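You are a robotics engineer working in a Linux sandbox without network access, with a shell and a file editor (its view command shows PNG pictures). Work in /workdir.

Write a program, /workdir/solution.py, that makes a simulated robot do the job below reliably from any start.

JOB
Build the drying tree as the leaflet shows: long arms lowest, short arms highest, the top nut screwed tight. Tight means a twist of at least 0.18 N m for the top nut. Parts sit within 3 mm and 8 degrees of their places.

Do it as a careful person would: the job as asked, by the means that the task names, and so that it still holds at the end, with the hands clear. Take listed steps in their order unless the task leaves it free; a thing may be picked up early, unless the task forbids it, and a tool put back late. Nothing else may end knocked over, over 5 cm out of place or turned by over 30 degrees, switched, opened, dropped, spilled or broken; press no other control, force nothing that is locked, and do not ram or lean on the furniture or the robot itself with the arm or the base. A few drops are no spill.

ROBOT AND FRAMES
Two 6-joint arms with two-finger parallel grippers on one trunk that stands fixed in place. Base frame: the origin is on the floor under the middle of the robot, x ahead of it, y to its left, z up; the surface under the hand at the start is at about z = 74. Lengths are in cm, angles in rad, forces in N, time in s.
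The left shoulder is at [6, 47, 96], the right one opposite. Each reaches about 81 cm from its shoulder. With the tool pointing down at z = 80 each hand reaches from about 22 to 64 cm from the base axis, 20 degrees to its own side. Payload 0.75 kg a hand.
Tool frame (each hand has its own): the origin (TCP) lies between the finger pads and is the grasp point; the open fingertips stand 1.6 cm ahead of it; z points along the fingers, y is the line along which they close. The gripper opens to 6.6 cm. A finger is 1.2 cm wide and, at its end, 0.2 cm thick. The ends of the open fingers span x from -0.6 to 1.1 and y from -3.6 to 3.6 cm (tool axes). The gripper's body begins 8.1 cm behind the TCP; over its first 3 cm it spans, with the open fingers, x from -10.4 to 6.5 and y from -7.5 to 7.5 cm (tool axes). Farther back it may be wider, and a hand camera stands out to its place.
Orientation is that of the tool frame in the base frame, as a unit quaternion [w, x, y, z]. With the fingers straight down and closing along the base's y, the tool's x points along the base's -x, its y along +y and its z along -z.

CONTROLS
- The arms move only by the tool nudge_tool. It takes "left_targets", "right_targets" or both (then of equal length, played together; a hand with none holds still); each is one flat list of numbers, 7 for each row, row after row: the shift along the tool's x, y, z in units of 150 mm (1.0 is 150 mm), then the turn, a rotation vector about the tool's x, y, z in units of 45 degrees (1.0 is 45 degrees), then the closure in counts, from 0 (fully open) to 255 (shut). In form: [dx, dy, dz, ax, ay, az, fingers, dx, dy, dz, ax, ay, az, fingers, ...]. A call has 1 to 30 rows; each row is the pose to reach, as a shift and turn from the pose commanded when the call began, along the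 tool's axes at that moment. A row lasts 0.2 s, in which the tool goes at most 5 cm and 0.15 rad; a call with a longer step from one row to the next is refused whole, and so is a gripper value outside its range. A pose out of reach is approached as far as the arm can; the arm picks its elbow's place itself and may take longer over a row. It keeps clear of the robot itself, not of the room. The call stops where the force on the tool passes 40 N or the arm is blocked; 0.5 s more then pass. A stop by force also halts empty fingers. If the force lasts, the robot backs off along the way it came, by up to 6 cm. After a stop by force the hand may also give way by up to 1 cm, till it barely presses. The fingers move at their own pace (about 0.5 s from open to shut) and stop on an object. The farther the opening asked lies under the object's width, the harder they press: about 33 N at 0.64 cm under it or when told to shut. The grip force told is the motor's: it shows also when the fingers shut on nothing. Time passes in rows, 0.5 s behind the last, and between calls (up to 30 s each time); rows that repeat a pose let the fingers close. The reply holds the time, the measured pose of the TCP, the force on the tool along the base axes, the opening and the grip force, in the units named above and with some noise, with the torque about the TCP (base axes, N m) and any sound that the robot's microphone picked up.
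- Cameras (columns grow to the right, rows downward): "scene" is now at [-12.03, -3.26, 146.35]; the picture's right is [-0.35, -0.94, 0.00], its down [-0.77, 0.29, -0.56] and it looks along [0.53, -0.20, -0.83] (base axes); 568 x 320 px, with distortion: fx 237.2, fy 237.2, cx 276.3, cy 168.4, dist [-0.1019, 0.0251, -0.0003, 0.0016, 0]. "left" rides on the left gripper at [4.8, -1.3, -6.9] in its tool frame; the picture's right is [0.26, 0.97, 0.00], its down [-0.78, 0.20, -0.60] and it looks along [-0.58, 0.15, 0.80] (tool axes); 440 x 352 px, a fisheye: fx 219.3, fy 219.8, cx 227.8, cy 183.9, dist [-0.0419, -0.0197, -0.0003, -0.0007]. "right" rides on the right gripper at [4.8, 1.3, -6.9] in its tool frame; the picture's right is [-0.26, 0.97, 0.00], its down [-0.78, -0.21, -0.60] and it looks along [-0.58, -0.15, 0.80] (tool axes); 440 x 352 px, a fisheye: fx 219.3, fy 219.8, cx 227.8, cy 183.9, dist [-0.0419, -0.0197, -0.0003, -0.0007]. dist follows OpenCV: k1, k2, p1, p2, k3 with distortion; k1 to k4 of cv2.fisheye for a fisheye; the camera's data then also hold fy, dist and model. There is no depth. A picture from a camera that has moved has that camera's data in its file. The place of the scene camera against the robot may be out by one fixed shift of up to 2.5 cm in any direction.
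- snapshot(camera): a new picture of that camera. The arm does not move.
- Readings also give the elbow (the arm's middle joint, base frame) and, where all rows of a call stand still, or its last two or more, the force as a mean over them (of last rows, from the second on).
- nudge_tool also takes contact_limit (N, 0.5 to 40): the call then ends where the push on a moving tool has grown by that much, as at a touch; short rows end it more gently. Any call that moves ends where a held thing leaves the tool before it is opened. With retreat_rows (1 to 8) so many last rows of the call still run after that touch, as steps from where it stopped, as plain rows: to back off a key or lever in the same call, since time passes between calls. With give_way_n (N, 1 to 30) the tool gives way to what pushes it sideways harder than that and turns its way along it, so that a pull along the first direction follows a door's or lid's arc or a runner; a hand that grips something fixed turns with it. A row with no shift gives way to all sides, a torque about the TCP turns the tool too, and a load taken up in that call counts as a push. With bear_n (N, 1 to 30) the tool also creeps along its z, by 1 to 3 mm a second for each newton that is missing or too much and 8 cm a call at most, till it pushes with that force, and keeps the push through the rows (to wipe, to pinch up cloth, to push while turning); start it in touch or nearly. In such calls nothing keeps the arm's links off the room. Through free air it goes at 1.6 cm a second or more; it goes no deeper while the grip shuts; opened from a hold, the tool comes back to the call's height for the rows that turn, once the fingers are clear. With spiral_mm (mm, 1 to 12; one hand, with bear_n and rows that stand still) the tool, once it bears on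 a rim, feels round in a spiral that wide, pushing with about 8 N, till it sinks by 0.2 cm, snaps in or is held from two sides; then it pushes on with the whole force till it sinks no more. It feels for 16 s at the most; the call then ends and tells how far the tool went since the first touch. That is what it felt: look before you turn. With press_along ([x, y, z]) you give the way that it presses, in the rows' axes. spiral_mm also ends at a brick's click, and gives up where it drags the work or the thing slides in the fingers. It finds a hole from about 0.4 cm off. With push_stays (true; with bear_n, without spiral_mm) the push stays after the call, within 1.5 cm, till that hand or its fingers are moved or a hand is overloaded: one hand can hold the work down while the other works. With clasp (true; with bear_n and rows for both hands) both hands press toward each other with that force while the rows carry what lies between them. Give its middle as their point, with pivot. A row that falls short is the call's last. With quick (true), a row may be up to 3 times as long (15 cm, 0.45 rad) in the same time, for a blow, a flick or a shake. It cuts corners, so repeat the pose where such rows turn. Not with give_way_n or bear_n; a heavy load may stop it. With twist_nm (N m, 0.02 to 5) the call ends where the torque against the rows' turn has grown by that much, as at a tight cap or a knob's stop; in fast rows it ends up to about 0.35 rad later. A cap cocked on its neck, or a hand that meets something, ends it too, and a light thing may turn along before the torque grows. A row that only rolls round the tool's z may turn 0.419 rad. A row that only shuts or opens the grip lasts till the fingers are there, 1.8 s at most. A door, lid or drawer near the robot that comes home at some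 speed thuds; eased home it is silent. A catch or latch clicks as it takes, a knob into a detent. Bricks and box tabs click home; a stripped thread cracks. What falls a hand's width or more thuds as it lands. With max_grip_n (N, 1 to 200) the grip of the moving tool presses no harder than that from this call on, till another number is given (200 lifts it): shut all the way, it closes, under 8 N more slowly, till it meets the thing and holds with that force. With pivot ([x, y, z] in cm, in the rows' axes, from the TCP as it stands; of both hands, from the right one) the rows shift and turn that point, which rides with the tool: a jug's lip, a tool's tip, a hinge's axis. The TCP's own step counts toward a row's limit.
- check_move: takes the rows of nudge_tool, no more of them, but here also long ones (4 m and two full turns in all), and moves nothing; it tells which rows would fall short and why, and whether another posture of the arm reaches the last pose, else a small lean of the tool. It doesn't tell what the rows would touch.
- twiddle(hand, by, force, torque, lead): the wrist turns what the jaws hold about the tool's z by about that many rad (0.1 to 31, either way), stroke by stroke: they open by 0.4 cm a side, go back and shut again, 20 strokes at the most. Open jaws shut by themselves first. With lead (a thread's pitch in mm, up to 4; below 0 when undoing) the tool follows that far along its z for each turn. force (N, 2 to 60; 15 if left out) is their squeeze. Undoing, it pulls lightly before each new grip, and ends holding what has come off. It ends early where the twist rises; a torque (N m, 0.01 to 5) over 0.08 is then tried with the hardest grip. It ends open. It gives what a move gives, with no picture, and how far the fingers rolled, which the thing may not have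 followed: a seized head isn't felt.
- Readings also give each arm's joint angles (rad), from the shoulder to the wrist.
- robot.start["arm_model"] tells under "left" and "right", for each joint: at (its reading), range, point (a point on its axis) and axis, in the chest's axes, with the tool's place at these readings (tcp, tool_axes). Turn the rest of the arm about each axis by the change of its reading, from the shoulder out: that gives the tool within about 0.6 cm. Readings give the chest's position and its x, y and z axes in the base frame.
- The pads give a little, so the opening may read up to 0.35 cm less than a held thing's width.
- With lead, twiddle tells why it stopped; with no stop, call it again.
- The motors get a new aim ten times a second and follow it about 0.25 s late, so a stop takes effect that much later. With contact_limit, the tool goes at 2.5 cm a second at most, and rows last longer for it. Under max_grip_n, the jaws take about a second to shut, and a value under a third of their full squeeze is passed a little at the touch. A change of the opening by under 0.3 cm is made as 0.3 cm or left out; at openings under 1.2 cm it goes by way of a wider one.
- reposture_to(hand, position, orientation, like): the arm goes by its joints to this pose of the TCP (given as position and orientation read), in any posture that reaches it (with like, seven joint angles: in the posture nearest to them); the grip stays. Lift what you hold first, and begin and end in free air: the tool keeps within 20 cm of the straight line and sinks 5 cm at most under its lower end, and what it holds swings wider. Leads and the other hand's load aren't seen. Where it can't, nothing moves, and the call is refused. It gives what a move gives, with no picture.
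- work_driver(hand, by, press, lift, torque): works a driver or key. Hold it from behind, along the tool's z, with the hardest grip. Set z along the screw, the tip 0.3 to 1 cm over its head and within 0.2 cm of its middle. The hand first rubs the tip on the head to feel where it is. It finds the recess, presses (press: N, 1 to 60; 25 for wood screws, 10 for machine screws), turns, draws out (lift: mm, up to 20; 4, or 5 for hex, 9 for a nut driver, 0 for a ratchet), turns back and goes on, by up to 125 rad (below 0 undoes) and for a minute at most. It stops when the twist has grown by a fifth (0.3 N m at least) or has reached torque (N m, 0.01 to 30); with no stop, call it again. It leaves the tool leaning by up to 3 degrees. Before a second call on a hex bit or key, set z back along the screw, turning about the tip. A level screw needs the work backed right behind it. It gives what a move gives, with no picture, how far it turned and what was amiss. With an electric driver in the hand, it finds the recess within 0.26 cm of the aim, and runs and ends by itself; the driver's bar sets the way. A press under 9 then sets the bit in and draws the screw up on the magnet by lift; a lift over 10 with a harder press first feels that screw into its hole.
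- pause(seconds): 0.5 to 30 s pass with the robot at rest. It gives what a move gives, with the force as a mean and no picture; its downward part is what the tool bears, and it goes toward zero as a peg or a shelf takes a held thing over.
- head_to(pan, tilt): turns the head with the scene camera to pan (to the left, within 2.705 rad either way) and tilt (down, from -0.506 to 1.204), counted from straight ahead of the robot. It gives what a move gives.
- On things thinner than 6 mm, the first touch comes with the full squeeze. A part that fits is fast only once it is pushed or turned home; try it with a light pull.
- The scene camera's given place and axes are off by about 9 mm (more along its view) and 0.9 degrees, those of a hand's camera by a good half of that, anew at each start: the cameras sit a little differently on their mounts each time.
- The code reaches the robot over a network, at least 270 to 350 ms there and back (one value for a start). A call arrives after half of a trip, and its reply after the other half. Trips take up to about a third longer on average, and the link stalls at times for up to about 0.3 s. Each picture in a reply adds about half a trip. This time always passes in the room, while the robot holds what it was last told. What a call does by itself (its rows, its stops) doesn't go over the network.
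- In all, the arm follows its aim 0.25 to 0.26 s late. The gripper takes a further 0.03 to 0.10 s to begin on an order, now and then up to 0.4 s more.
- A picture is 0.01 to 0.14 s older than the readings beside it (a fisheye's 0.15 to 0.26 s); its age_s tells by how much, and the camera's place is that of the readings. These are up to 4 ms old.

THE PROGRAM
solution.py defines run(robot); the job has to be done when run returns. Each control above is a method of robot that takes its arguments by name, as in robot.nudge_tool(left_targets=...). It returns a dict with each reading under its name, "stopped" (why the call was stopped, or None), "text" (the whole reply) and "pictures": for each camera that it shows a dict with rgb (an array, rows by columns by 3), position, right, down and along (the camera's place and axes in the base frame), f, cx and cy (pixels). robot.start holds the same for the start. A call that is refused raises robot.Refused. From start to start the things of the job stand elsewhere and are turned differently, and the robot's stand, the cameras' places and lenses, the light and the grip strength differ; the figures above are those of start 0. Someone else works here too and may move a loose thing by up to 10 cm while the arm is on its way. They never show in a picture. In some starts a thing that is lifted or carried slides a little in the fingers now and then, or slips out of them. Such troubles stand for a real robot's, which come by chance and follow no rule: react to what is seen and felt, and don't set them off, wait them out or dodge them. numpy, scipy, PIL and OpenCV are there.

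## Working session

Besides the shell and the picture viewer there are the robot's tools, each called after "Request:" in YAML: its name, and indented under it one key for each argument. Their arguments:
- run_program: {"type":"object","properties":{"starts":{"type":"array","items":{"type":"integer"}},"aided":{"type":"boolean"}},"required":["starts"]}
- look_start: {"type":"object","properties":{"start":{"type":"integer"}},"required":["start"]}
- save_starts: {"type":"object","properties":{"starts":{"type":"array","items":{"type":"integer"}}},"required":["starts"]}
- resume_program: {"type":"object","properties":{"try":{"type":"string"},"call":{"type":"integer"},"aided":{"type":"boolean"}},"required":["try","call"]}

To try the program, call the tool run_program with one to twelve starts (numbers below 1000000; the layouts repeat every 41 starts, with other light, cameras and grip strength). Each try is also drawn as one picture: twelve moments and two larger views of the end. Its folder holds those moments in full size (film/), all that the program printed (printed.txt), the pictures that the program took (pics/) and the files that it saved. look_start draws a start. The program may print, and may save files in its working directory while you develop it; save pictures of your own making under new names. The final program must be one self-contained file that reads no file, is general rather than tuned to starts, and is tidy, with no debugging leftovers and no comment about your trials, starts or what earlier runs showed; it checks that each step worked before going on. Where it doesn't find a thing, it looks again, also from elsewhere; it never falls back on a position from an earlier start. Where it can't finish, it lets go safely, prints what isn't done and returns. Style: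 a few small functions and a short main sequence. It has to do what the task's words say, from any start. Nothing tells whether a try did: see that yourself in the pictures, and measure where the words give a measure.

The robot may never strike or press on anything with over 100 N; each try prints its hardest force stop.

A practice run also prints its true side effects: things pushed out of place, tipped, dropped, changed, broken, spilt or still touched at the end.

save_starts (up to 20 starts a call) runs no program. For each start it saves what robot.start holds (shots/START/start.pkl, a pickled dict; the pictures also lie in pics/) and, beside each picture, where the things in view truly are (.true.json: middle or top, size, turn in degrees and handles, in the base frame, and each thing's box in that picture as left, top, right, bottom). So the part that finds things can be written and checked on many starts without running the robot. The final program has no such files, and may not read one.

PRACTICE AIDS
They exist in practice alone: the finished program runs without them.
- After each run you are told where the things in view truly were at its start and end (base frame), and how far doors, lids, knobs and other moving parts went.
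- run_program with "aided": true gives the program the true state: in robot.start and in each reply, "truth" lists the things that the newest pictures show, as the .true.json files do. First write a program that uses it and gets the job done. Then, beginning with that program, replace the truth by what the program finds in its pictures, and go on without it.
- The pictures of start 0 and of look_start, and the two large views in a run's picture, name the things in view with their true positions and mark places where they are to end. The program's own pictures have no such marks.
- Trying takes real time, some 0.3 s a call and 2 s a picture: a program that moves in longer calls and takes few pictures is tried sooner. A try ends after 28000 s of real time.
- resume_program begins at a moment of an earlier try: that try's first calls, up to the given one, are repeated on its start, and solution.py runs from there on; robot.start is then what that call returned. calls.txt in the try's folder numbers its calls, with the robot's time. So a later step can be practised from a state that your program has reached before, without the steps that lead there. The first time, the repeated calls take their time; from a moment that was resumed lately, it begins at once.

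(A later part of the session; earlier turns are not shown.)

```bash
cd /workdir && cat src/p5_calibrate.py src/p6_find.py
```

```text
# ------------------------------------------------------------------ calibrating the hands

OFFSET_SPREAD = np.radians([1.5, 1.5, 1.5, 3, 3, 3])


def palette(views):
    """The table's colour in some pictures, and how vivid the wood on it looks."""
    spots = layer(TABLE, np.mgrid[26:62, -55:55].reshape(2, -1).T)
    seen = np.vstack([pick_out(v.rgb, v.project(spots))[pick_out(v.clear, v.project(spots)) > 0.99] for v in views])
    white = np.median(seen[seen.mean(1) > 0.5 * np.percentile(seen.mean(1), 80)], axis=0)
    red, green, blue = np.log((seen + 8) / (white + 8)).T
    wood = (red - blue > 0.3) & (red > green) & (red > -0.3)
    return white, np.median(np.r_[(red - blue)[wood] / 0.6, 1])


def true_mount(views):
    """Where the camera sits on its gripper, from the dark outlines that the fingers leave in every picture."""
    view = views[0]
    shade = np.percentile([v.rgb.mean(2) for v in views], 70, axis=0)
    patches, _ = ndimage.label(ndimage.binary_opening(shade > 0.55 * view.hand.white.mean(), iterations=2))
    room = ndimage.binary_fill_holes(patches == np.bincount(patches[patches > 0]).argmax())
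    depth = np.where(room, ndimage.distance_transform_edt(room) - 0.5, 0.5 - ndimage.distance_transform_edt(~room))
    tips = np.vstack([outline[14:46] for outline in view.fingers()])

    def misses(x):
        pixels = view.project(tips, view.hand.stated_mount @ unscrew(x))
        return np.r_[ndimage.map_coordinates(depth, pixels.T[::-1], order=1, mode="nearest"), x[3:] * 120]

    x = least_squares(misses, np.zeros(6), loss="soft_l1", f_scale=3).x
    return view.hand.stated_mount @ unscrew(least_squares(misses, x, loss="soft_l1", f_scale=0.5).x)


def landmarks(view):
    """The round parts that a picture shows whole: kind, and middle in the camera's frame."""
    for kind, size in (("foot", 16), ("dish", 14.2), ("hub", 6)):
        mask = cv2.morphologyEx(np.uint8((view.colours[SHAPES[kind].colour] > 127) * view.clear), cv2.MORPH_OPEN, np.ones((3, 3)))
        for outline in cv2.findContours(mask, cv2.RETR_EXTERNAL, cv2.CHAIN_APPROX_NONE)[0]:
            whole = pick_out(cv2.erode(view.clear, np.ones((3, 3))), outline[:, 0]).mean() > 0.9
            flat = np.float32(view.onto(outline[:, 0].astype(float), TABLE + 1)[:, :2])
            middle, sides, _ = cv2.minAreaRect(flat)
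            if (whole and len(outline) > 40 and 0.8 * size < min(sides) < 1.25 * size and max(sides) < 1.7 * size
                    and cv2.contourArea(flat) > 0.65 * np.prod(sides) and length(np.r_[middle] - view.eye[:2]) < 42):
                yield kind, carry(inverse(view.T), [*middle, TABLE + 1])


def rough_offsets(hands, views):
    """Finds the joints' offsets with which all pictures put the landmarks in the same places; gives the foot and the dish there."""
    sightings = [(view, *landmark) for view in views for landmark in landmarks(view)]

    def places(x):
        for hand, offset in zip(hands, x.reshape(2, 6) * OFFSET_SPREAD):
            hand.offset = offset
        for view in views:
            view.place()
        rays = np.array([view.T[:3, :3] @ point for view, _, point in sightings])
        return np.array([view.eye + ray * (TABLE + 1 - view.eye[2]) / ray[2] for (view, *_), ray in zip(sightings, rays)])

    if len(sightings) < 8:
        raise Trouble("too few parts are in view to calibrate the cameras")
    kinds, x = np.array([kind for _, kind, _ in sightings]), np.zeros(12)
    for gate in (5, 3, 1.5):
        near = cdist(places(x), places(x)) < np.where(kinds == "hub", gate, 3 * gate)
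        first, second = np.nonzero(np.triu(near & (kinds == kinds[:, None]), 1))
        x = least_squares(lambda x: np.r_[(lambda p: p[first] - p[second])(places(x)).ravel(), 0.3 * x], x,
                          loss="cauchy", f_scale=gate / 4).x
    found = places(x) - UP
    return [Part(kind, pose(np.median(found[kinds == kind], axis=0))) for kind in ("foot", "dish") if kind in kinds]


def calibrate(hands, parts, views, doubt, others=()):
    """Fits all parts and views at once, the views tied together by their hand's offsets, and corrects those."""
    effect = np.zeros((len(views), 6, 2, 6))
    for k, view in enumerate(views):
        view.place()
        effect[k, :, hands.index(view.hand)] = jacobian(view.hand.side, view.read + view.hand.offset, view.hand.mount)
    effect, spread = effect.reshape(-1, 12), np.diag(np.tile(OFFSET_SPREAD * doubt, 2) ** 2)
    together = effect @ spread @ effect.T + block_diag(*[VIEW_LEEWAY] * len(views))
    moved = fit(parts, views, [resting_leeway(part) for part in parts], [together], [*parts, *others])
    for hand, change in zip(hands, (spread @ effect.T @ np.linalg.solve(together, moved)).reshape(2, 6)):
        hand.offset = hand.offset + change


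def resting_leeway(part):
    """Whatever lies on the table itself is level and at a known height."""
    corners, upward = carry(part.T, part.shape.points), part.T[2, :3] if "arm" in part.kind else part.T[2, 2]
    if abs(corners[:, 2].min() - TABLE) < 0.15 and abs(upward).max() > 0.9995:
        return leeway((1, 1, 0.01), (0.002, 0.002, 0.2))
    return leeway(0.5, 0.1)


# ------------------------------------------------------------------ finding the parts on the table

CELL, CORNER = 0.4, np.array([16.0, -78.0])
SPOTS = np.moveaxis(np.indices((190, 391)), 0, -1) * CELL + CORNER


def cell_of(points):
    """The indices of the spots that are nearest to some points."""
    return tuple(np.clip(((points[..., :2] - CORNER) / CELL).round().astype(int), 0, np.array(SPOTS.shape[:2]) - 1).T)


def votes(views, known, heights, test, sight=42, doubt=0.4):
    """For each spot at each height, the share of the pictures within sight in which it passes a test; less where they are few."""
    yes, asked = np.zeros((2, len(heights), *SPOTS.shape[:2]))
    for view in views:
        mask, near = view.without(known).clear * (view.colours["black"] < 127), length(SPOTS - view.eye[:2]) < sight
        for k, height in enumerate(heights):
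            spots = layer(TABLE + height, SPOTS[near])
            pixels = view.project(spots)
            weight = pick_out(mask, pixels) * np.minimum(1, (30 / length(spots - view.eye)) ** 2)
            seen, passed = weight > 0, np.zeros(len(spots))
            passed[seen] = test(view, spots[seen], pixels[seen])
            yes[k][near] += weight * passed
            asked[k][near] += weight
    return yes / (asked + doubt)


def coloured(*colours):
    return lambda view, spots, pixels: sum(view.shows(colour, pixels) for colour in colours)


def flanked(way, view, spots, pixels):
    """The test for the axis of a post that points some way: it is grey, with an edge on either side."""
    side = view.project(spots + 1.3 * unit(np.cross(way, spots - view.eye))) - pixels
    step = [length(pick_out(view.rgb, pixels + out + 1.7 * unit(out)) - pick_out(view.rgb, pixels + out - 1.7 * unit(out)))
            for out in (side, -side)]
    return np.sqrt(ramp(step[0], 3, 14) * ramp(step[1], 3, 14)) * view.shows("metal", pixels)


def peaks(share, size, least):
    smooth = ndimage.gaussian_filter(share, size / CELL)
    top = (smooth == ndimage.maximum_filter(smooth, int(3 / CELL))) & (smooth > least)
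    return SPOTS[top][np.argsort(-smooth[top])]


def bars(share, heights):
    """The straight runs, longest first, in a volume of votes: their two ends."""
    level, *cell = np.nonzero(share > 0.62)
    points, chance = np.c_[SPOTS[tuple(cell)], TABLE + heights[level]], np.random.default_rng(0)

    def run(start, way):
        along = (points - start) @ way
        near = np.flatnonzero(length(points - start - along[:, None] * way) < 0.6)
        near = near[np.argsort(along[near])]
        return max(np.split(near, np.flatnonzero(np.diff(along[near]) > 1.0) + 1), key=len)

    while len(points) > 30:
        pairs = points[chance.integers(len(points), size=(1500, 2))]
        pairs = pairs[abs(length(pairs[:, 1] - pairs[:, 0]) - 10) < 6][:150]
        best = max((run(a, unit(b - a)) for a, b in pairs), key=len, default=[])
        if len(best) < 30:
            return
        for _ in range(2):
            middle = points[best].mean(0)
            way = np.linalg.svd(points[best] - middle, full_matrices=False)[2][0]
            best = run(middle, way)
        along = (points - middle) @ way
        first, last = along[best].min(), along[best].max()
        yield middle + first * way, middle + last * way
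        points = points[length(points - middle - along.clip(first, last)[:, None] * way) > 1.1]


def best_views(place, views, count):
    seen = [view for view in views if pick_out(view.clear, view.project(place + UP * [[0], [1], [-1]])).any()]
    return sorted(seen, key=lambda view: length(view.eye - place))[:count]


@cache
def core_of(kind):
    """Points along the middle of an arm's bar, peg and tip."""
    long = SHAPES[kind].high[0, 0]
    return np.array([(x, 0, 0.6) for x in np.arange(-0.3, long - 0.2, 0.3)] + [(0, 0, -z) for z in np.arange(0.3, 1.6, 0.15)]
                    + [(long - 0.46, 0, z) for z in (1.45, 1.6, 1.75)])


def filled(arms, views):
    """For each arm, how much of its core is wood in the pictures; seeing the table there, or being under it, counts against it."""
    cores = [carry(arm.T, core_of(arm.kind)) for arm in arms]
    points = np.vstack(cores)
    wood, table = np.zeros((2, len(points)))
    for view in views:
        pixels = view.project(points)
        weight = pick_out(view.clear, pixels) * np.minimum(1, (30 / length(points - view.eye)) ** 2)
        wood += weight * view.shows("wood", pixels)
        table += weight * (view.shows("pale", pixels) + view.shows("dark", pixels) - view.shows("black", pixels)).clip(0, 1)
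    score = ((wood - 3 * table) / (wood + table + 0.5)).clip(-1.5) - 2 * ramp(points[:, 2], TABLE, TABLE - 0.5)
    return np.add.reduceat(score, np.cumsum([0, *map(len, cores[:-1])]))


def arms_along(middle, way, views):
    """The likeliest ways in which an arm lies along a line."""
    side, found = unit(np.cross(UP, way)), []
    for kind, flip, roll in itertools.product(ARMS, (0, np.pi), np.arange(8) * np.pi / 4):
        T = pose(middle, np.c_[way, side, np.cross(way, side)]) @ spin(2, flip) @ spin(0, roll)
        arms = [Part(kind, T @ pose((slide - SHAPES[kind].middle[0], 0, -0.6))) for slide in np.arange(-11, 12) * 0.3]
        if arms[11].skin[:, 2].min() > TABLE - 0.9:
            found.append(max(zip(filled(arms, views), arms), key=lambda pair: pair[0]))
    return [arm for _, arm in sorted(found, key=lambda pair: -pair[0])]


def apart(part, others):
    return Bulk(others).distance(carry(part.T, part.shape.inner)).min() > -0.1


def likeliest(guesses, views, known, reaches=(6, 3)):
    """Fits each guess; gives the one that the pictures bear out best."""
    def merit(guess, reaches, view_leeway):
        its_views = [copy(view) for view in views]
        fit([guess], its_views, [resting_leeway(guess)], view_leeway, known, reaches)
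        good, seen, _ = support(guess, its_views, known)
        wood = filled([guess], its_views)[0] if "arm" in guess.kind else 0
        guess.share = good / max(seen, 150) * ("arm" not in guess.kind or wood > 0.72 * len(core_of(guess.kind)))
        return good - 0.45 * seen + 25 * wood - 100 * (guess.T[2, 2] < -0.8 and wood > 0)  # an arm looks much the same upside down

    views = best_views(guesses[0].middle, views, 8)
    guesses = sorted(guesses, key=lambda guess: -merit(guess, reaches, []))[:3]
    return max(guesses, key=lambda guess: merit(guess, (3, 2, 1.5), [VIEW_LEEWAY / 3] * len(views)))


def shaken(part, views, known):
    """Fits a part that is only half borne out anew, from random jolts: it may lean on something, or its shine may mislead."""
    chance = np.random.default_rng(0)
    for least in (0.2, 0.3, 0.35):
        if least < part.share < 0.62:
            jolts = chance.normal(0, (0.7, 0.7, 0.3, 0.15, 0.15, 0.15), (40, 6))
            jolts[0] = jolts[::2, 2:5] = 0
            part = likeliest([Part(part.kind, nudged(part.T, part.middle, jolt)) for jolt in jolts], views, known, (4, 2))
    return part


def blobs(shape, views, known, free):
    """The spots on a free part of the table at which the pictures show a shape's colour."""
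    return peaks(free * votes(views, known, [shape.high[0, -1] / 2], coloured(shape.colour))[0], 0.55 * shape.high[0, 0], 0.35)[:8]


def upright(kinds, views, known, free):
    """For each spot at which a part of these kinds, all of one colour, may stand: some guesses."""
    shape = SHAPES[kinds[0]]
    if "post" in kinds[0]:
        seeds = peaks(free * votes(views, known, (1.5, 4, 6.5), partial(flanked, UP)).mean(0), 0.2, 0.3)[:14]
    else:
        seeds = blobs(shape, views, known, free)
    for seed in seeds:
        yield [Part(kind, pose((*seed, TABLE), yaw * UP)) for kind in kinds for yaw in np.arange(max(shape.turns, 1)) * np.pi / 8]


def toppled(kinds, views, known, free):
    """For each spot at which a part of these kinds, all of one colour, may have come to lie: some guesses."""
    yaws, slides = np.arange(12) * np.pi / 12, (-2.4, -1.2, 0, 1.2, 2.4) if "post" in kinds[0] else (-1, 0, 1)
    if "post" in kinds[0]:
        ways = [spin(2, yaw)[:3, 0] for yaw in yaws]
        shares = [votes(views, known, [1.3], partial(flanked, way))[0] for way in ways]
        shares = np.mean([[ndimage.shift(share, far * way[:2] / CELL, order=1) for far in range(-3, 4)]
                          for share, way in zip(shares, ways)], axis=1)
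        seeds = [(seed, yaws[shares[(..., *cell_of(seed))].argmax()] + np.array([0, np.pi]))
                 for seed in peaks(free * shares.max(0), 0.2, 0.3)[:10]]
    else:
        seeds = [(seed, 2 * yaws) for seed in blobs(SHAPES[kinds[0]], views, known, free)]
    for seed, its_yaws in seeds:
        lying = [(kind, pose((slide - carry(rest, SHAPES[kind].inner[0])[0], 0, 0)) @ rest @ spin(2, roll))
                 for kind in kinds for rest in rests(kind)[1:] for slide in slides for roll in (0, np.pi / 4)[:1 + SHAPES[kind].turns]]
        yield [Part(kind, pose((*seed, 0), yaw * UP) @ T) for kind, T in lying for yaw in its_yaws]


def round_parts(guesses, views, known, shakes=0):
    """The parts that the pictures bear out, one at the most from each list of guesses, the surest first."""
    def ranked(parts):
        return sorted((part for part in parts if part.middle[0] > 21.5 and apart(part, known)), key=lambda part: -part.share)

    parts, found = ranked(likeliest(some, views, known) for some in guesses if some), []
    for part in ranked([shaken(part, views, known) for part in parts[:shakes]] + parts[shakes:]):
        if part.share > 0.52 and apart(part, found):
            found.append(part)
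    return found


def lying_arms(views, known):
    """The arms along the runs of wood in the pictures; an arm's ends are sought anew till its bar stays where it is."""
    heights = np.arange(0.3, 5.4, 0.5)
    for first, last in bars(votes(views, known, heights, coloured("wood")), heights):
        near = [copy(view) for view in best_views((first + last) / 2, views, 9)]
        for arm in arms_along((first + last) / 2, unit(last - first), near)[:1]:
            fit([arm], near, [leeway(0.5, 0.1)], [VIEW_LEEWAY / 3] * len(near), known, (7, 4, 2.5))
            for count in (5, 3, 3, 3):
                before, guesses = arm, arms_along(carry(arm.T, (arm.shape.middle[0], 0, 0.6)), arm.T[:3, 0], near)[:count]
                sure = guesses and (arm := likeliest(guesses, views, known)).share > 0.45 and apart(arm, known)
                if not sure or arm.kind == before.kind and abs(arm.skin - before.skin).max() < 0.25:
                    break
            if sure:
                yield arm


def missing(parts):
    return Counter(ORDER) - Counter(part.kind for part in parts)


def find_parts(views, known, free=True, groups=("foot", "dish", "hub", "nut", "post", "arm", "arm"), stances=(upright,), shakes=0):
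    """Adds to the known parts those of the missing ones that the pictures show."""
    for group in groups:
        if kinds := [kind for kind in missing(known) if group in kind]:
            guesses = (some for stance in stances for some in stance(kinds, views, known, free))
            for part in lying_arms(views, known) if group == "arm" else round_parts(guesses, views, known, shakes):
                if part.kind in missing(known):
                    known.append(part)
                if not set(kinds) & set(missing(known)):
                    break


def obstacles(views, parts):
    """The racks, and the tall things at the back of the table, each as its top and a map of the distance to it."""
    def patches(share, size, region):
        return ndimage.binary_opening((ndimage.gaussian_filter(share, size / 20) > 0.58) & region, np.ones((size, size)))

    x, y = np.moveaxis(SPOTS, -1, 0)
    rails = patches(votes(views, parts, [1.4], coloured("rack"))[0], 2, (20 < x) & (x < 60) & (abs(y) < 70))
    (groups, count), racks = ndimage.label(ndimage.binary_dilation(rails, np.ones((27, 7)))), np.zeros(x.shape, np.uint8)
    for group in range(1, count + 1):
        cv2.fillConvexPoly(racks, cv2.convexHull(np.argwhere(rails & (groups == group))[:, ::-1]), 1)
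    foreign, mesh = (votes(views, parts, [0], coloured(colour), 62, 0.05)[0] for colour in ("foreign", "mesh"))
    large = patches(np.maximum(foreign, 0.7 * mesh + 0.4 * foreign), 23, (x > 58) & (ndimage.gaussian_filter(mesh, 4) > 0.3)) | (x > 84)
    groups, count = ndimage.label(patches(foreign, 9, (x > 64) & ~large))
    small = [group for group in range(1, count + 1)  # a patch of sunlight is wide and smooth
             if mesh[groups == group].mean() > 0.18 + (groups == group).sum() / 25000]
    return [(TABLE + top, CELL * ndimage.distance_transform_edt(cells == 0))
            for top, cells in ((2.0, racks), (30, large | np.isin(groups, small)))]


def unexplained(views, known):
    """Spots at and near which the pictures show wood or green plastic that is no known part."""
    share = ndimage.maximum_filter(votes(views, known, (0.8, 2.4), coloured("wood", "green")).max(0), int(4 / CELL))
    spots = SPOTS[::5, ::5][share[::5, ::5] > 0.6]
    return layer(TABLE + 2, spots[(20 < spots[:, 0]) & (abs(spots[:, 1]) < 74)])
```

```bash
cd /workdir && grep -l Traceback runs/0{3[3-9],4*,5*}_*/printed.txt 2>/dev/null | while read f; do echo "$f: $(grep -E '^[A-Za-z_.]*(Error|Trouble|Lost|NoWay|Refused|Dropped|Enough)' $f | tail -1 | cut -c1-140)"; done; grep -h "FAILED" tmp/fuzz/*.txt | sed -E 's/^\[[^]]*\] FAILED at [0-9]+: //' | sort | uniq -c; cat src/p*.py > tmp/all.py; awk 'length>130' tmp/all.py | wc -l;  awk 'length>120' tmp/all.py | wc -l; python3 -m pyflakes tmp/all.py 2>&1 | head; grep -n "" src/p*.py | awk -F: '{l=$0; sub(/^[^:]*:[^:]*:/,"",l); if (length(l)>132) print $1":"$2" "length(l)" "l}' | cut -c5-
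```

```text
      3 NoWay no hand can get at the long arm
      2 NoWay no hand can get at the medium arm
      1 NoWay no hand can get at the short arm
33
111
python3.13: No module named pyflakes
p2_shapes.py:68 142     "foot": Shape("dark", [column(ring(8, 64), 0, 0.9) + [(1.2, ring(7.7, 64))], column(ring(1.3), 1.2, 3.0), column(square(1.2), 3.0, 5.8)]),
p3_vision.py:98 138         view.T, view.jaw = self.hand.mount, self.past_fingers([sign for sign in (1, -1) if sign * self.hand.mount[1, 3] > self.width / 2])
p3_vision.py:115 133         maps["mesh"] = ramp(cv2.GaussianBlur(abs(light - cv2.GaussianBlur(light, (0, 0), 2)).clip(0, 0.06), (0, 0), 3), 0.012, 0.025)
p3_vision.py:199 134                 weighted = rows.T * weight - np.outer(rows.T @ (weight * silhouette), weight * silhouette) / (weight @ silhouette + 9)
p3_vision.py:230 137         fit(self.parts, views, [its_leeway], [view_leeway] * len(views), others, [r for r in (12, 9, 6, 4, 2.5, 1.5, 1.5) if r <= reach])
p6_find.py:173 135                  for kind in kinds for rest in rests(kind)[1:] for slide in slides for roll in (0, np.pi / 4)[:1 + SHAPES[kind].turns]]
p6_find.py:232 136     large = patches(np.maximum(foreign, 0.7 * mesh + 0.4 * foreign), 23, (x > 58) & (ndimage.gaussian_filter(mesh, 4) > 0.3)) | (x > 84)
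p7_scene.py:51 134         """The scene with its racks a little smaller, as a tapering finger eases itself in beside them, and with more lean allowed."""
p7_scene.py:300 133     """Looks round a place, then all over the table; forgets the parts that have gone, finds the missing ones, gives the pictures."""
p8a_grips.py:106 135     """Handovers to some grips of the other hand, over the table's middle: (strain, the giver's posture, grip). Low ones are easier."""
p8a_grips.py:113 145         if taker.room(its := joints_for(taker.side, T)) > 0.12 and giver.room(q := joints_for(giver.side, G)) > 0.12 and giving.clearance(q) > 3:
p8b_handling.py:102 134     wanted = [grip for grip in grips(part.kind) if work(grip) < HOPELESS and room_between(giver, giver.hold, giver.width, grip) > 0.8]
p8b_handling.py:250 139     trials = [Trial(group, [base.T @ place @ pose((0, 0, height)), *(other.T for other in group[1:])], views, together, scene.parts, reach)
p8c_planning.py:90 135         return sorted((grip for grip in grips(kind) if work(hand, grip, passes) < HOPELESS), key=lambda grip: work(hand, grip, passes))
p8c_planning.py:152 135         part = Part(kind, pose(chance.uniform((26, -58, 0), (64, 58, 0)), yaw * UP) @ ways[chance.integers(len(ways))] @ spin(2, roll))
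p8c_planning.py:156 134             if room > margin and (total := strain(empty, (raised(T, drop), backed(T, 3.5), raised(T, 3)), (0.05, 0.7, 0.7))) < np.inf:
p8c_planning.py:246 137     return [Part("foot", nudged(foot.T, foot.T[:3, 3], way * share)) for share in np.linspace(1, 0, int(length(way[:2]) / 3) + 1, False)]
p9_main.py:53 135     """Empties the hands and looks at how things stand now; a part that fell, was lost twice or was left on the tree is sought anew."""
```

```bash
cd /workdir && cp -r src tmp/src_052b; grep -n "" src/p*.py | awk -F: '{l=$0; sub(/^[^:]*:[^:]*:/,"",l); if (length(l)>120) print substr($1,5,3)":"$2"|"l}'
```

```text
p1_:120|    """The joint angles for a tool pose; where the pose is too far, the arm points at it with the elbow at its straightest."""
p1_:124|    bend = max(np.arccos(np.clip((wrist @ wrist - upper ** 2 - fore ** 2) / (2 * upper * fore), -1, 1)), straightest - crank)
p2_:39|        self.points, self.along, self.weight, self.face, self.next_face, self.rounded, self.solid = map(np.array, zip(*samples))
p2_:68|    "foot": Shape("dark", [column(ring(8, 64), 0, 0.9) + [(1.2, ring(7.7, 64))], column(ring(1.3), 1.2, 3.0), column(square(1.2), 3.0, 5.8)]),
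p2_:72|    "top post": Shape("metal", [column(ring(1.3), 0, 7.5), column(square(1.16), 7.5, 9.55), column(ring(0.4, 16), 9.55, 10.9)]),
p2_:87|        turns = [spin(0, side), spin(0, -side), spin(1, 1.85 / shape.high[0, 0]), spin(0, np.pi) @ spin(1, 0.9 / shape.high[0, 0])]
p2_:89|        turns = [spin(1, lean) for lean in {"foot": [0], "dish": [0], "nut": [0, 1.3, side, np.pi]}.get(kind, [0, side])]
p3_:16|    flat = np.r_[pixels.reshape(-1, 2), np.zeros((-pixels[..., 0].size % 1024 + 1024, 2), np.float32)].reshape(-1, 1024, 2)
p3_:81|        return (pick_out(self.clear, pixels) > 0.99) | (self.jaw is not None and between & (pick_out(self.jaw, pixels) > 0.99))
p3_:98|        view.T, view.jaw = self.hand.mount, self.past_fingers([sign for sign in (1, -1) if sign * self.hand.mount[1, 3] > self.width / 2])
p3_:106|        warm, leafy, light = (red - blue) / self.hand.vivid, (green - (red + blue) / 2) / self.hand.vivid, (red + green + blue) / 3
p3_:108|                "wood": ramp(warm, 0.24, 0.42) * ramp(light, -1.6, -1.2) * ramp(leafy + 0.02 * ramp(light, -0.3, 0), 0, 0.04),
p3_:111|        maps.update(dark=grey * ramp(light, -0.3, -0.5), pale=grey * ramp(light, -0.9, -0.6), black=grey * ramp(light, -1.0, -1.2))
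p3_:112|        maps["metal"] = np.maximum(maps["pale"], 0.8 * (1 - maps["wood"]) * (1 - maps["black"]))  # it mirrors what is near
p3_:115|        maps["mesh"] = ramp(cv2.GaussianBlur(abs(light - cv2.GaussianBlur(light, (0, 0), 2)).clip(0, 0.06), (0, 0), 3), 0.012, 0.025)
p3_:125|    """The edge samples that the camera sees: place, outward normal, direction, whether it is a silhouette, and weight."""
p3_:143|    """Looks for the part's edges within so many pixels: samples, normals, misses (cm), pixels per cm, trust and more."""
p3_:162|    return points, normal, found / length(outward), length(outward), trust, silhouette, weight * ramp(length(onward), 0, 16)
p3_:173|    levers = np.vstack([np.eye(6) - np.kron([[0, 1], [0, 0]], np.cross(np.eye(3), part.middle - about)) for part in parts])
p3_:193|            terms.append((np.r_[6 * i:6 * i + 6, 6 * j:6 * j + 6], rows * scale[:, None], miss * scale, trust * weight, silhouette))
p3_:199|                weighted = rows.T * weight - np.outer(rows.T @ (weight * silhouette), weight * silhouette) / (weight @ silhouette + 9)
p3_:211|    """How many of the part's edge samples the pictures bear out, how many they should show, and the weighed balance of the two."""
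p3_:230|        fit(self.parts, views, [its_leeway], [view_leeway] * len(views), others, [r for r in (12, 9, 6, 4, 2.5, 1.5, 1.5) if r <= reach])
p3_:232|        self.merit, self.share, self.shares = merits.sum() / len(views), good.sum() / max(seen.sum(), 40), good / seen.clip(40)
p3_:240|    """The best fit of some parts: from where they are, from moves that hardly change their looks and, at need, from others."""
p4_:19|BODY = np.array(beads((-5, -7.5, -10), (-1.2, 1.2), (-11, -13), 2.3) + beads((-0.7, 1.7), np.linspace(-6.2, 6.2, 7), [-9.3], 2.0)
p4_:128|        """Takes a pose that rides with the tool straight to the goal, at so many cm a row, as far as the arm reaches."""
p4_:136|        """The change of the wrist and one more joint that gives a riding pose the goal's place and its turn about an axis."""
p4_:140|            change[joints] += np.linalg.solve(wanted @ jacobian(self.side, self.q + change, held)[:, joints], wanted @ miss)
p4_:144|        """Takes up what is left between a riding pose and its goal, till it touches down; tells whether it is about there."""
p4_:164|        self.play([wrist + shoulder * (drop * part + lead * np.sign(drop)) + turn * way for part, way in shares], pressing=True)
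p4_:174|        """Turns the downward tool about the line between its pads, by the wrist alone; tells whether nothing stopped it."""
p4_:176|        pads, aims = tool_at(self.side, start) @ pose(PAD), np.linspace(start, start + step, int(abs(change) / 0.14) + 2)
p4_:178|            q[3:5] += np.linalg.solve(jacobian(self.side, q, pose(PAD))[:2, 3:5], gap(tool_at(self.side, q) @ pose(PAD), pads)[:2])
p5_:38|        mask = cv2.morphologyEx(np.uint8((view.colours[SHAPES[kind].colour] > 127) * view.clear), cv2.MORPH_OPEN, np.ones((3, 3)))
p5_:49|    """Finds the joints' offsets with which all pictures put the landmarks in the same places; gives the foot and the dish there."""
p5_:58|        return np.array([view.eye + ray * (TABLE + 1 - view.eye[2]) / ray[2] for (view, *_), ray in zip(sightings, rays)])
p6_:15|    """For each spot at each height, the share of the pictures within sight in which it passes a test; less where they are few."""
p6_:37|    step = [length(pick_out(view.rgb, pixels + out + 1.7 * unit(out)) - pick_out(view.rgb, pixels + out - 1.7 * unit(out)))
p6_:84|    return np.array([(x, 0, 0.6) for x in np.arange(-0.3, long - 0.2, 0.3)] + [(0, 0, -z) for z in np.arange(0.3, 1.6, 0.15)]
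p6_:89|    """For each arm, how much of its core is wood in the pictures; seeing the table there, or being under it, counts against it."""
p6_:97|        table += weight * (view.shows("pale", pixels) + view.shows("dark", pixels) - view.shows("black", pixels)).clip(0, 1)
p6_:125|        return good - 0.45 * seen + 25 * wood - 100 * (guess.T[2, 2] < -0.8 and wood > 0)  # an arm looks much the same upside down
p6_:133|    """Fits a part that is only half borne out anew, from random jolts: it may lean on something, or its shine may mislead."""
p6_:139|            part = likeliest([Part(part.kind, nudged(part.T, part.middle, jolt)) for jolt in jolts], views, known, (4, 2))
p6_:145|    return peaks(free * votes(views, known, [shape.high[0, -1] / 2], coloured(shape.colour))[0], 0.55 * shape.high[0, 0], 0.35)[:8]
p6_:156|        yield [Part(kind, pose((*seed, TABLE), yaw * UP)) for kind in kinds for yaw in np.arange(max(shape.turns, 1)) * np.pi / 8]
p6_:173|                 for kind in kinds for rest in rests(kind)[1:] for slide in slides for roll in (0, np.pi / 4)[:1 + SHAPES[kind].turns]]
p6_:180|        return sorted((part for part in parts if part.middle[0] > 21.5 and apart(part, known)), key=lambda part: -part.share)
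p6_:197|                before, guesses = arm, arms_along(carry(arm.T, (arm.shape.middle[0], 0, 0.6)), arm.T[:3, 0], near)[:count]
p6_:209|def find_parts(views, known, free=True, groups=("foot", "dish", "hub", "nut", "post", "arm", "arm"), stances=(upright,), shakes=0):
p6_:224|        return ndimage.binary_opening((ndimage.gaussian_filter(share, size / 20) > 0.58) & region, np.ones((size, size)))
p6_:228|    (groups, count), racks = ndimage.label(ndimage.binary_dilation(rails, np.ones((27, 7)))), np.zeros(x.shape, np.uint8)
p6_:232|    large = patches(np.maximum(foreign, 0.7 * mesh + 0.4 * foreign), 23, (x > 58) & (ndimage.gaussian_filter(mesh, 4) > 0.3)) | (x > 84)
p7_:47|        scene.parts, scene.things = [part for part in self.parts if part not in without] + [*parts], self.things + [*things]
p7_:51|        """The scene with its racks a little smaller, as a tapering finger eases itself in beside them, and with more lean allowed."""
p7_:111|        """Postures that lead to the goal, a long way high up; the margin is given up only where there is no other way."""
p7_:113|        first, last = (self.way_out(q, margin, long) for q in (self.hand.read.clip(JOINT_LOW, JOINT_HIGH) + self.hand.offset, goal))
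p7_:143|        """A free way between two postures: straight, over things, or by two trees of random steps that grow together."""
p7_:199|    return (seen * np.minimum(1, (22 / length(sight)) ** 2))[:, None, None] * (np.eye(3) - way[:, None] * way[..., None])
p7_:206|        gaze = looking(spots[chance.integers(len(spots))], chance.uniform(-np.pi, np.pi), np.pi / 2 - chance.uniform(*rises))
p7_:207|        yield gaze @ pose((0, 0, -chance.uniform(*distances))) @ spin(2, chance.normal(0, 0.5)) @ GAZE @ pose(-hand.mount[:3, 3])
p7_:220|            along = np.einsum("sk,bk->sb", way, space.other[:, :3] - eye[:3, 3]).clip(0, length(spots - eye[:3, 3])[:, None])
p7_:221|            blocked = (length(eye[:3, 3] + along[..., None] * way[:, None] - space.other[:, :3]) < space.other[:, 3] + 0.5).any(1)
p7_:291|               for found in round_parts(upright([tree[:2][-1].kind], views, scene.loose, scene.free), views, scene.loose)[:1]
p7_:293|    best = refit(tree, best_views(about, views, 5), tied(tree, about, leeway((1, 1, 0.2), (0.01, 0.01, 0.2))), scene.parts,
p7_:300|    """Looks round a place, then all over the table; forgets the parts that have gone, finds the missing ones, gives the pictures."""
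p8a:15|    """A part's pose in the tool's frame, its width there, and whether it can be fitted, or stood upright, when held so."""
p8a:32|    """Where the pads may lie: a frame along whose y they close, the width, the tool's tilts, and if it is for fitting."""
p8a:38|            yield pose((along, 0, 0.6)) @ spin(0, roll * np.pi / 2) @ pose((0, 0, 0.25), (0, 0, flip)), 1.2, slight, False
p8a:106|    """Handovers to some grips of the other hand, over the table's middle: (strain, the giver's posture, grip). Low ones are easier."""
p8a:111|        T = looking(place, chance.uniform(-np.pi, np.pi), *chance.normal(0, 0.55, 2)) @ pose(-carry(grip.hold, part.shape.middle))
p8a:113|        if taker.room(its := joints_for(taker.side, T)) > 0.12 and giver.room(q := joints_for(giver.side, G)) > 0.12 and giving.clearance(q) > 3:
p8a:116|            if total < np.inf and leaving.fitted(giver.width + SPARE).clearance(joints_for(giver.side, backed(G, 4))) > 1:
p8b:13|    """Corrects a part's pose by some pictures from close by and tells how well they bear it out; the newest must show it, too."""
p8b:14|    guesses = [nudged(np.eye(4), part.middle, step) for step in scene.chance.multivariate_normal(np.zeros(6), its_leeway, 24)]
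p8b:93|    slides = lookalikes(part) if "arm" in part.kind else [pose(-far * part.T[:3, 2]) for far in (0.7, 1.4) if "post" in part.kind]
p8b:102|    wanted = [grip for grip in grips(part.kind) if work(grip) < HOPELESS and room_between(giver, giver.hold, giver.width, grip) > 0.8]
p8b:160|    return close_views(scene, hand, spots[(length(spots[:, :2] - seat[:2]) < 3.5) & (spots[:, 2] > seat[2] - 0.45)], first, 1.1)
p8b:193|    """Lifts the held part clear of a rim, sets it straight and lowers it onto an aim; gives where it stops, seen from there."""
p8b:245|    """How high a part that was let go sits over its place, measured against the stem; and how well it is borne out there."""
p8b:250|    trials = [Trial(group, [base.T @ place @ pose((0, 0, height)), *(other.T for other in group[1:])], views, together, scene.parts, reach)
p8b:258|    """Slides the held part down to its place and lets go; if it sits higher then, it is taken again. Tells whether it is home."""
p8c:27|    return "arm" in part.kind or length((foot.T[:3, 3] - hand.shoulder)[:2]) < {"nut": 49, "dish": 69}.get(part.kind, 62)
p8c:31|    """For some ways to lift a part straight up if no other lay about: the hand, and the balls that it passes through."""
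p8c:51|            handy(hand, part, tree[0]) and (bulk.distance(room[:, :3]) - room[:, 3]).min() > 1.1 for hand, room in part.rooms)
p8c:71|    total, k = placing(Space(scene, hand, [hand.fellow.held], NOTHING), grip, hold, goals, mouths_of(base, kind)[0], slack)
p8c:79|        strains = [(grip, fitting(scene, hand, kind, seat, grip, grip.hold, slack)[0]) for grip in grips(kind) if grip.fits]
p8c:90|        return sorted((grip for grip in grips(kind) if work(hand, grip, passes) < HOPELESS), key=lambda grip: work(hand, grip, passes))
p8c:96|            relay = 0 if usable[hand] else 1 + abs(grip.hold[0, 2] + 0.55)  # a tool that leans outward reaches far across
p8c:129|    """Picks a part up in the best of some ways; if there is none, picks up what is in the way of the parts, or gets bolder."""
p8c:144|    """Places for the held part that the hand reaches, clear of all things and of the planned tree: (strain, part there).
p8c:146|    The fingertips may meet the table first, so that the part has a small drop. What can roll is kept from the front and the back.
p8c:152|        part = Part(kind, pose(chance.uniform((26, -58, 0), (64, 58, 0)), yaw * UP) @ ways[chance.integers(len(ways))] @ spin(2, roll))
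p8c:154|        if T[2, 2] < 0 and hand.room(joints_for(hand.side, T)) > 0.08 and skin[:, 0].min() > 25 and abs(skin[:, 1]).max() < 59:
p8c:155|            room = min(space.bulk.distance(skin).min(), planned.distance(skin).min(), space.gaps(layer(0, skin), table=False).min())
p8c:156|            if room > margin and (total := strain(empty, (raised(T, drop), backed(T, 3.5), raised(T, 3)), (0.05, 0.7, 0.7))) < np.inf:
p8c:163|    bulk, near = Bulk([part]), [other for other in scene.loose if other.kind != "foot" and length(other.middle - part.middle) < 28]
p8c:169|    """Where the held part is out of the way and easy to fetch when its turn comes, or else easy for the other hand to move on."""
p8c:182|            outside = itertools.islice((spot for spot in spots + across[:40] if not shut_in(then, [spot[1]], stage)), 10)
p8c:183|            return min([*outside, *across[:8]], key=lambda spot: spot[0] + 4 * hindrance(scene, spot[1]) + fetching(spot[1]))[1].T
p8c:222|            lift(scene, liftings(scene, shut_in(scene, parts, scene.planned), work) or liftings(scene, parts, work), parts)
p8c:246|    return [Part("foot", nudged(foot.T, foot.T[:3, 3], way * share)) for share in np.linspace(1, 0, int(length(way[:2]) / 3) + 1, False)]
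p8c:257|    """Where the foot is to stand: within a hand's reach for the nut, no arm pointing at its shoulder, little to clear away."""
p8c:259|    for hand, far, bearing in itertools.product(scene.hands, (REACH, REACH - 1.5, REACH - 3), np.arange(0.3, 1.1, 0.025)):
p8c:266|            if place[0] > 30.5 and space.gaps(np.array([(*part.T[:2, 3], TABLE + 1, 8) for part in way]), table=False).min() > 0.5:
p8c:272|            tree, others = completed([Part("foot", site)]), [part for part in scene.loose if part.kind not in ("foot", "dish")]
p8c:276|            best = min(best, (cost + sum(3 if "arm" in part.kind and part.T[2, 2] > 0.9 else 1 for part in moved), site),
p8c:288|        total += strain(Space(scene, hand, [foot], NOTHING).fitted(grip.width + SPARE), (end, backed(end, 3.5)), (0.05, 0.7))
p8c:290|            ways.append((total + 3 * abs(start[:3, 0] @ unit(way[:3])) + 0.3 * scene.tries[foot, hand, grip], hand, grip))
p9_:53|    """Empties the hands and looks at how things stand now; a part that fell, was lost twice or was left on the tree is sought anew."""
```

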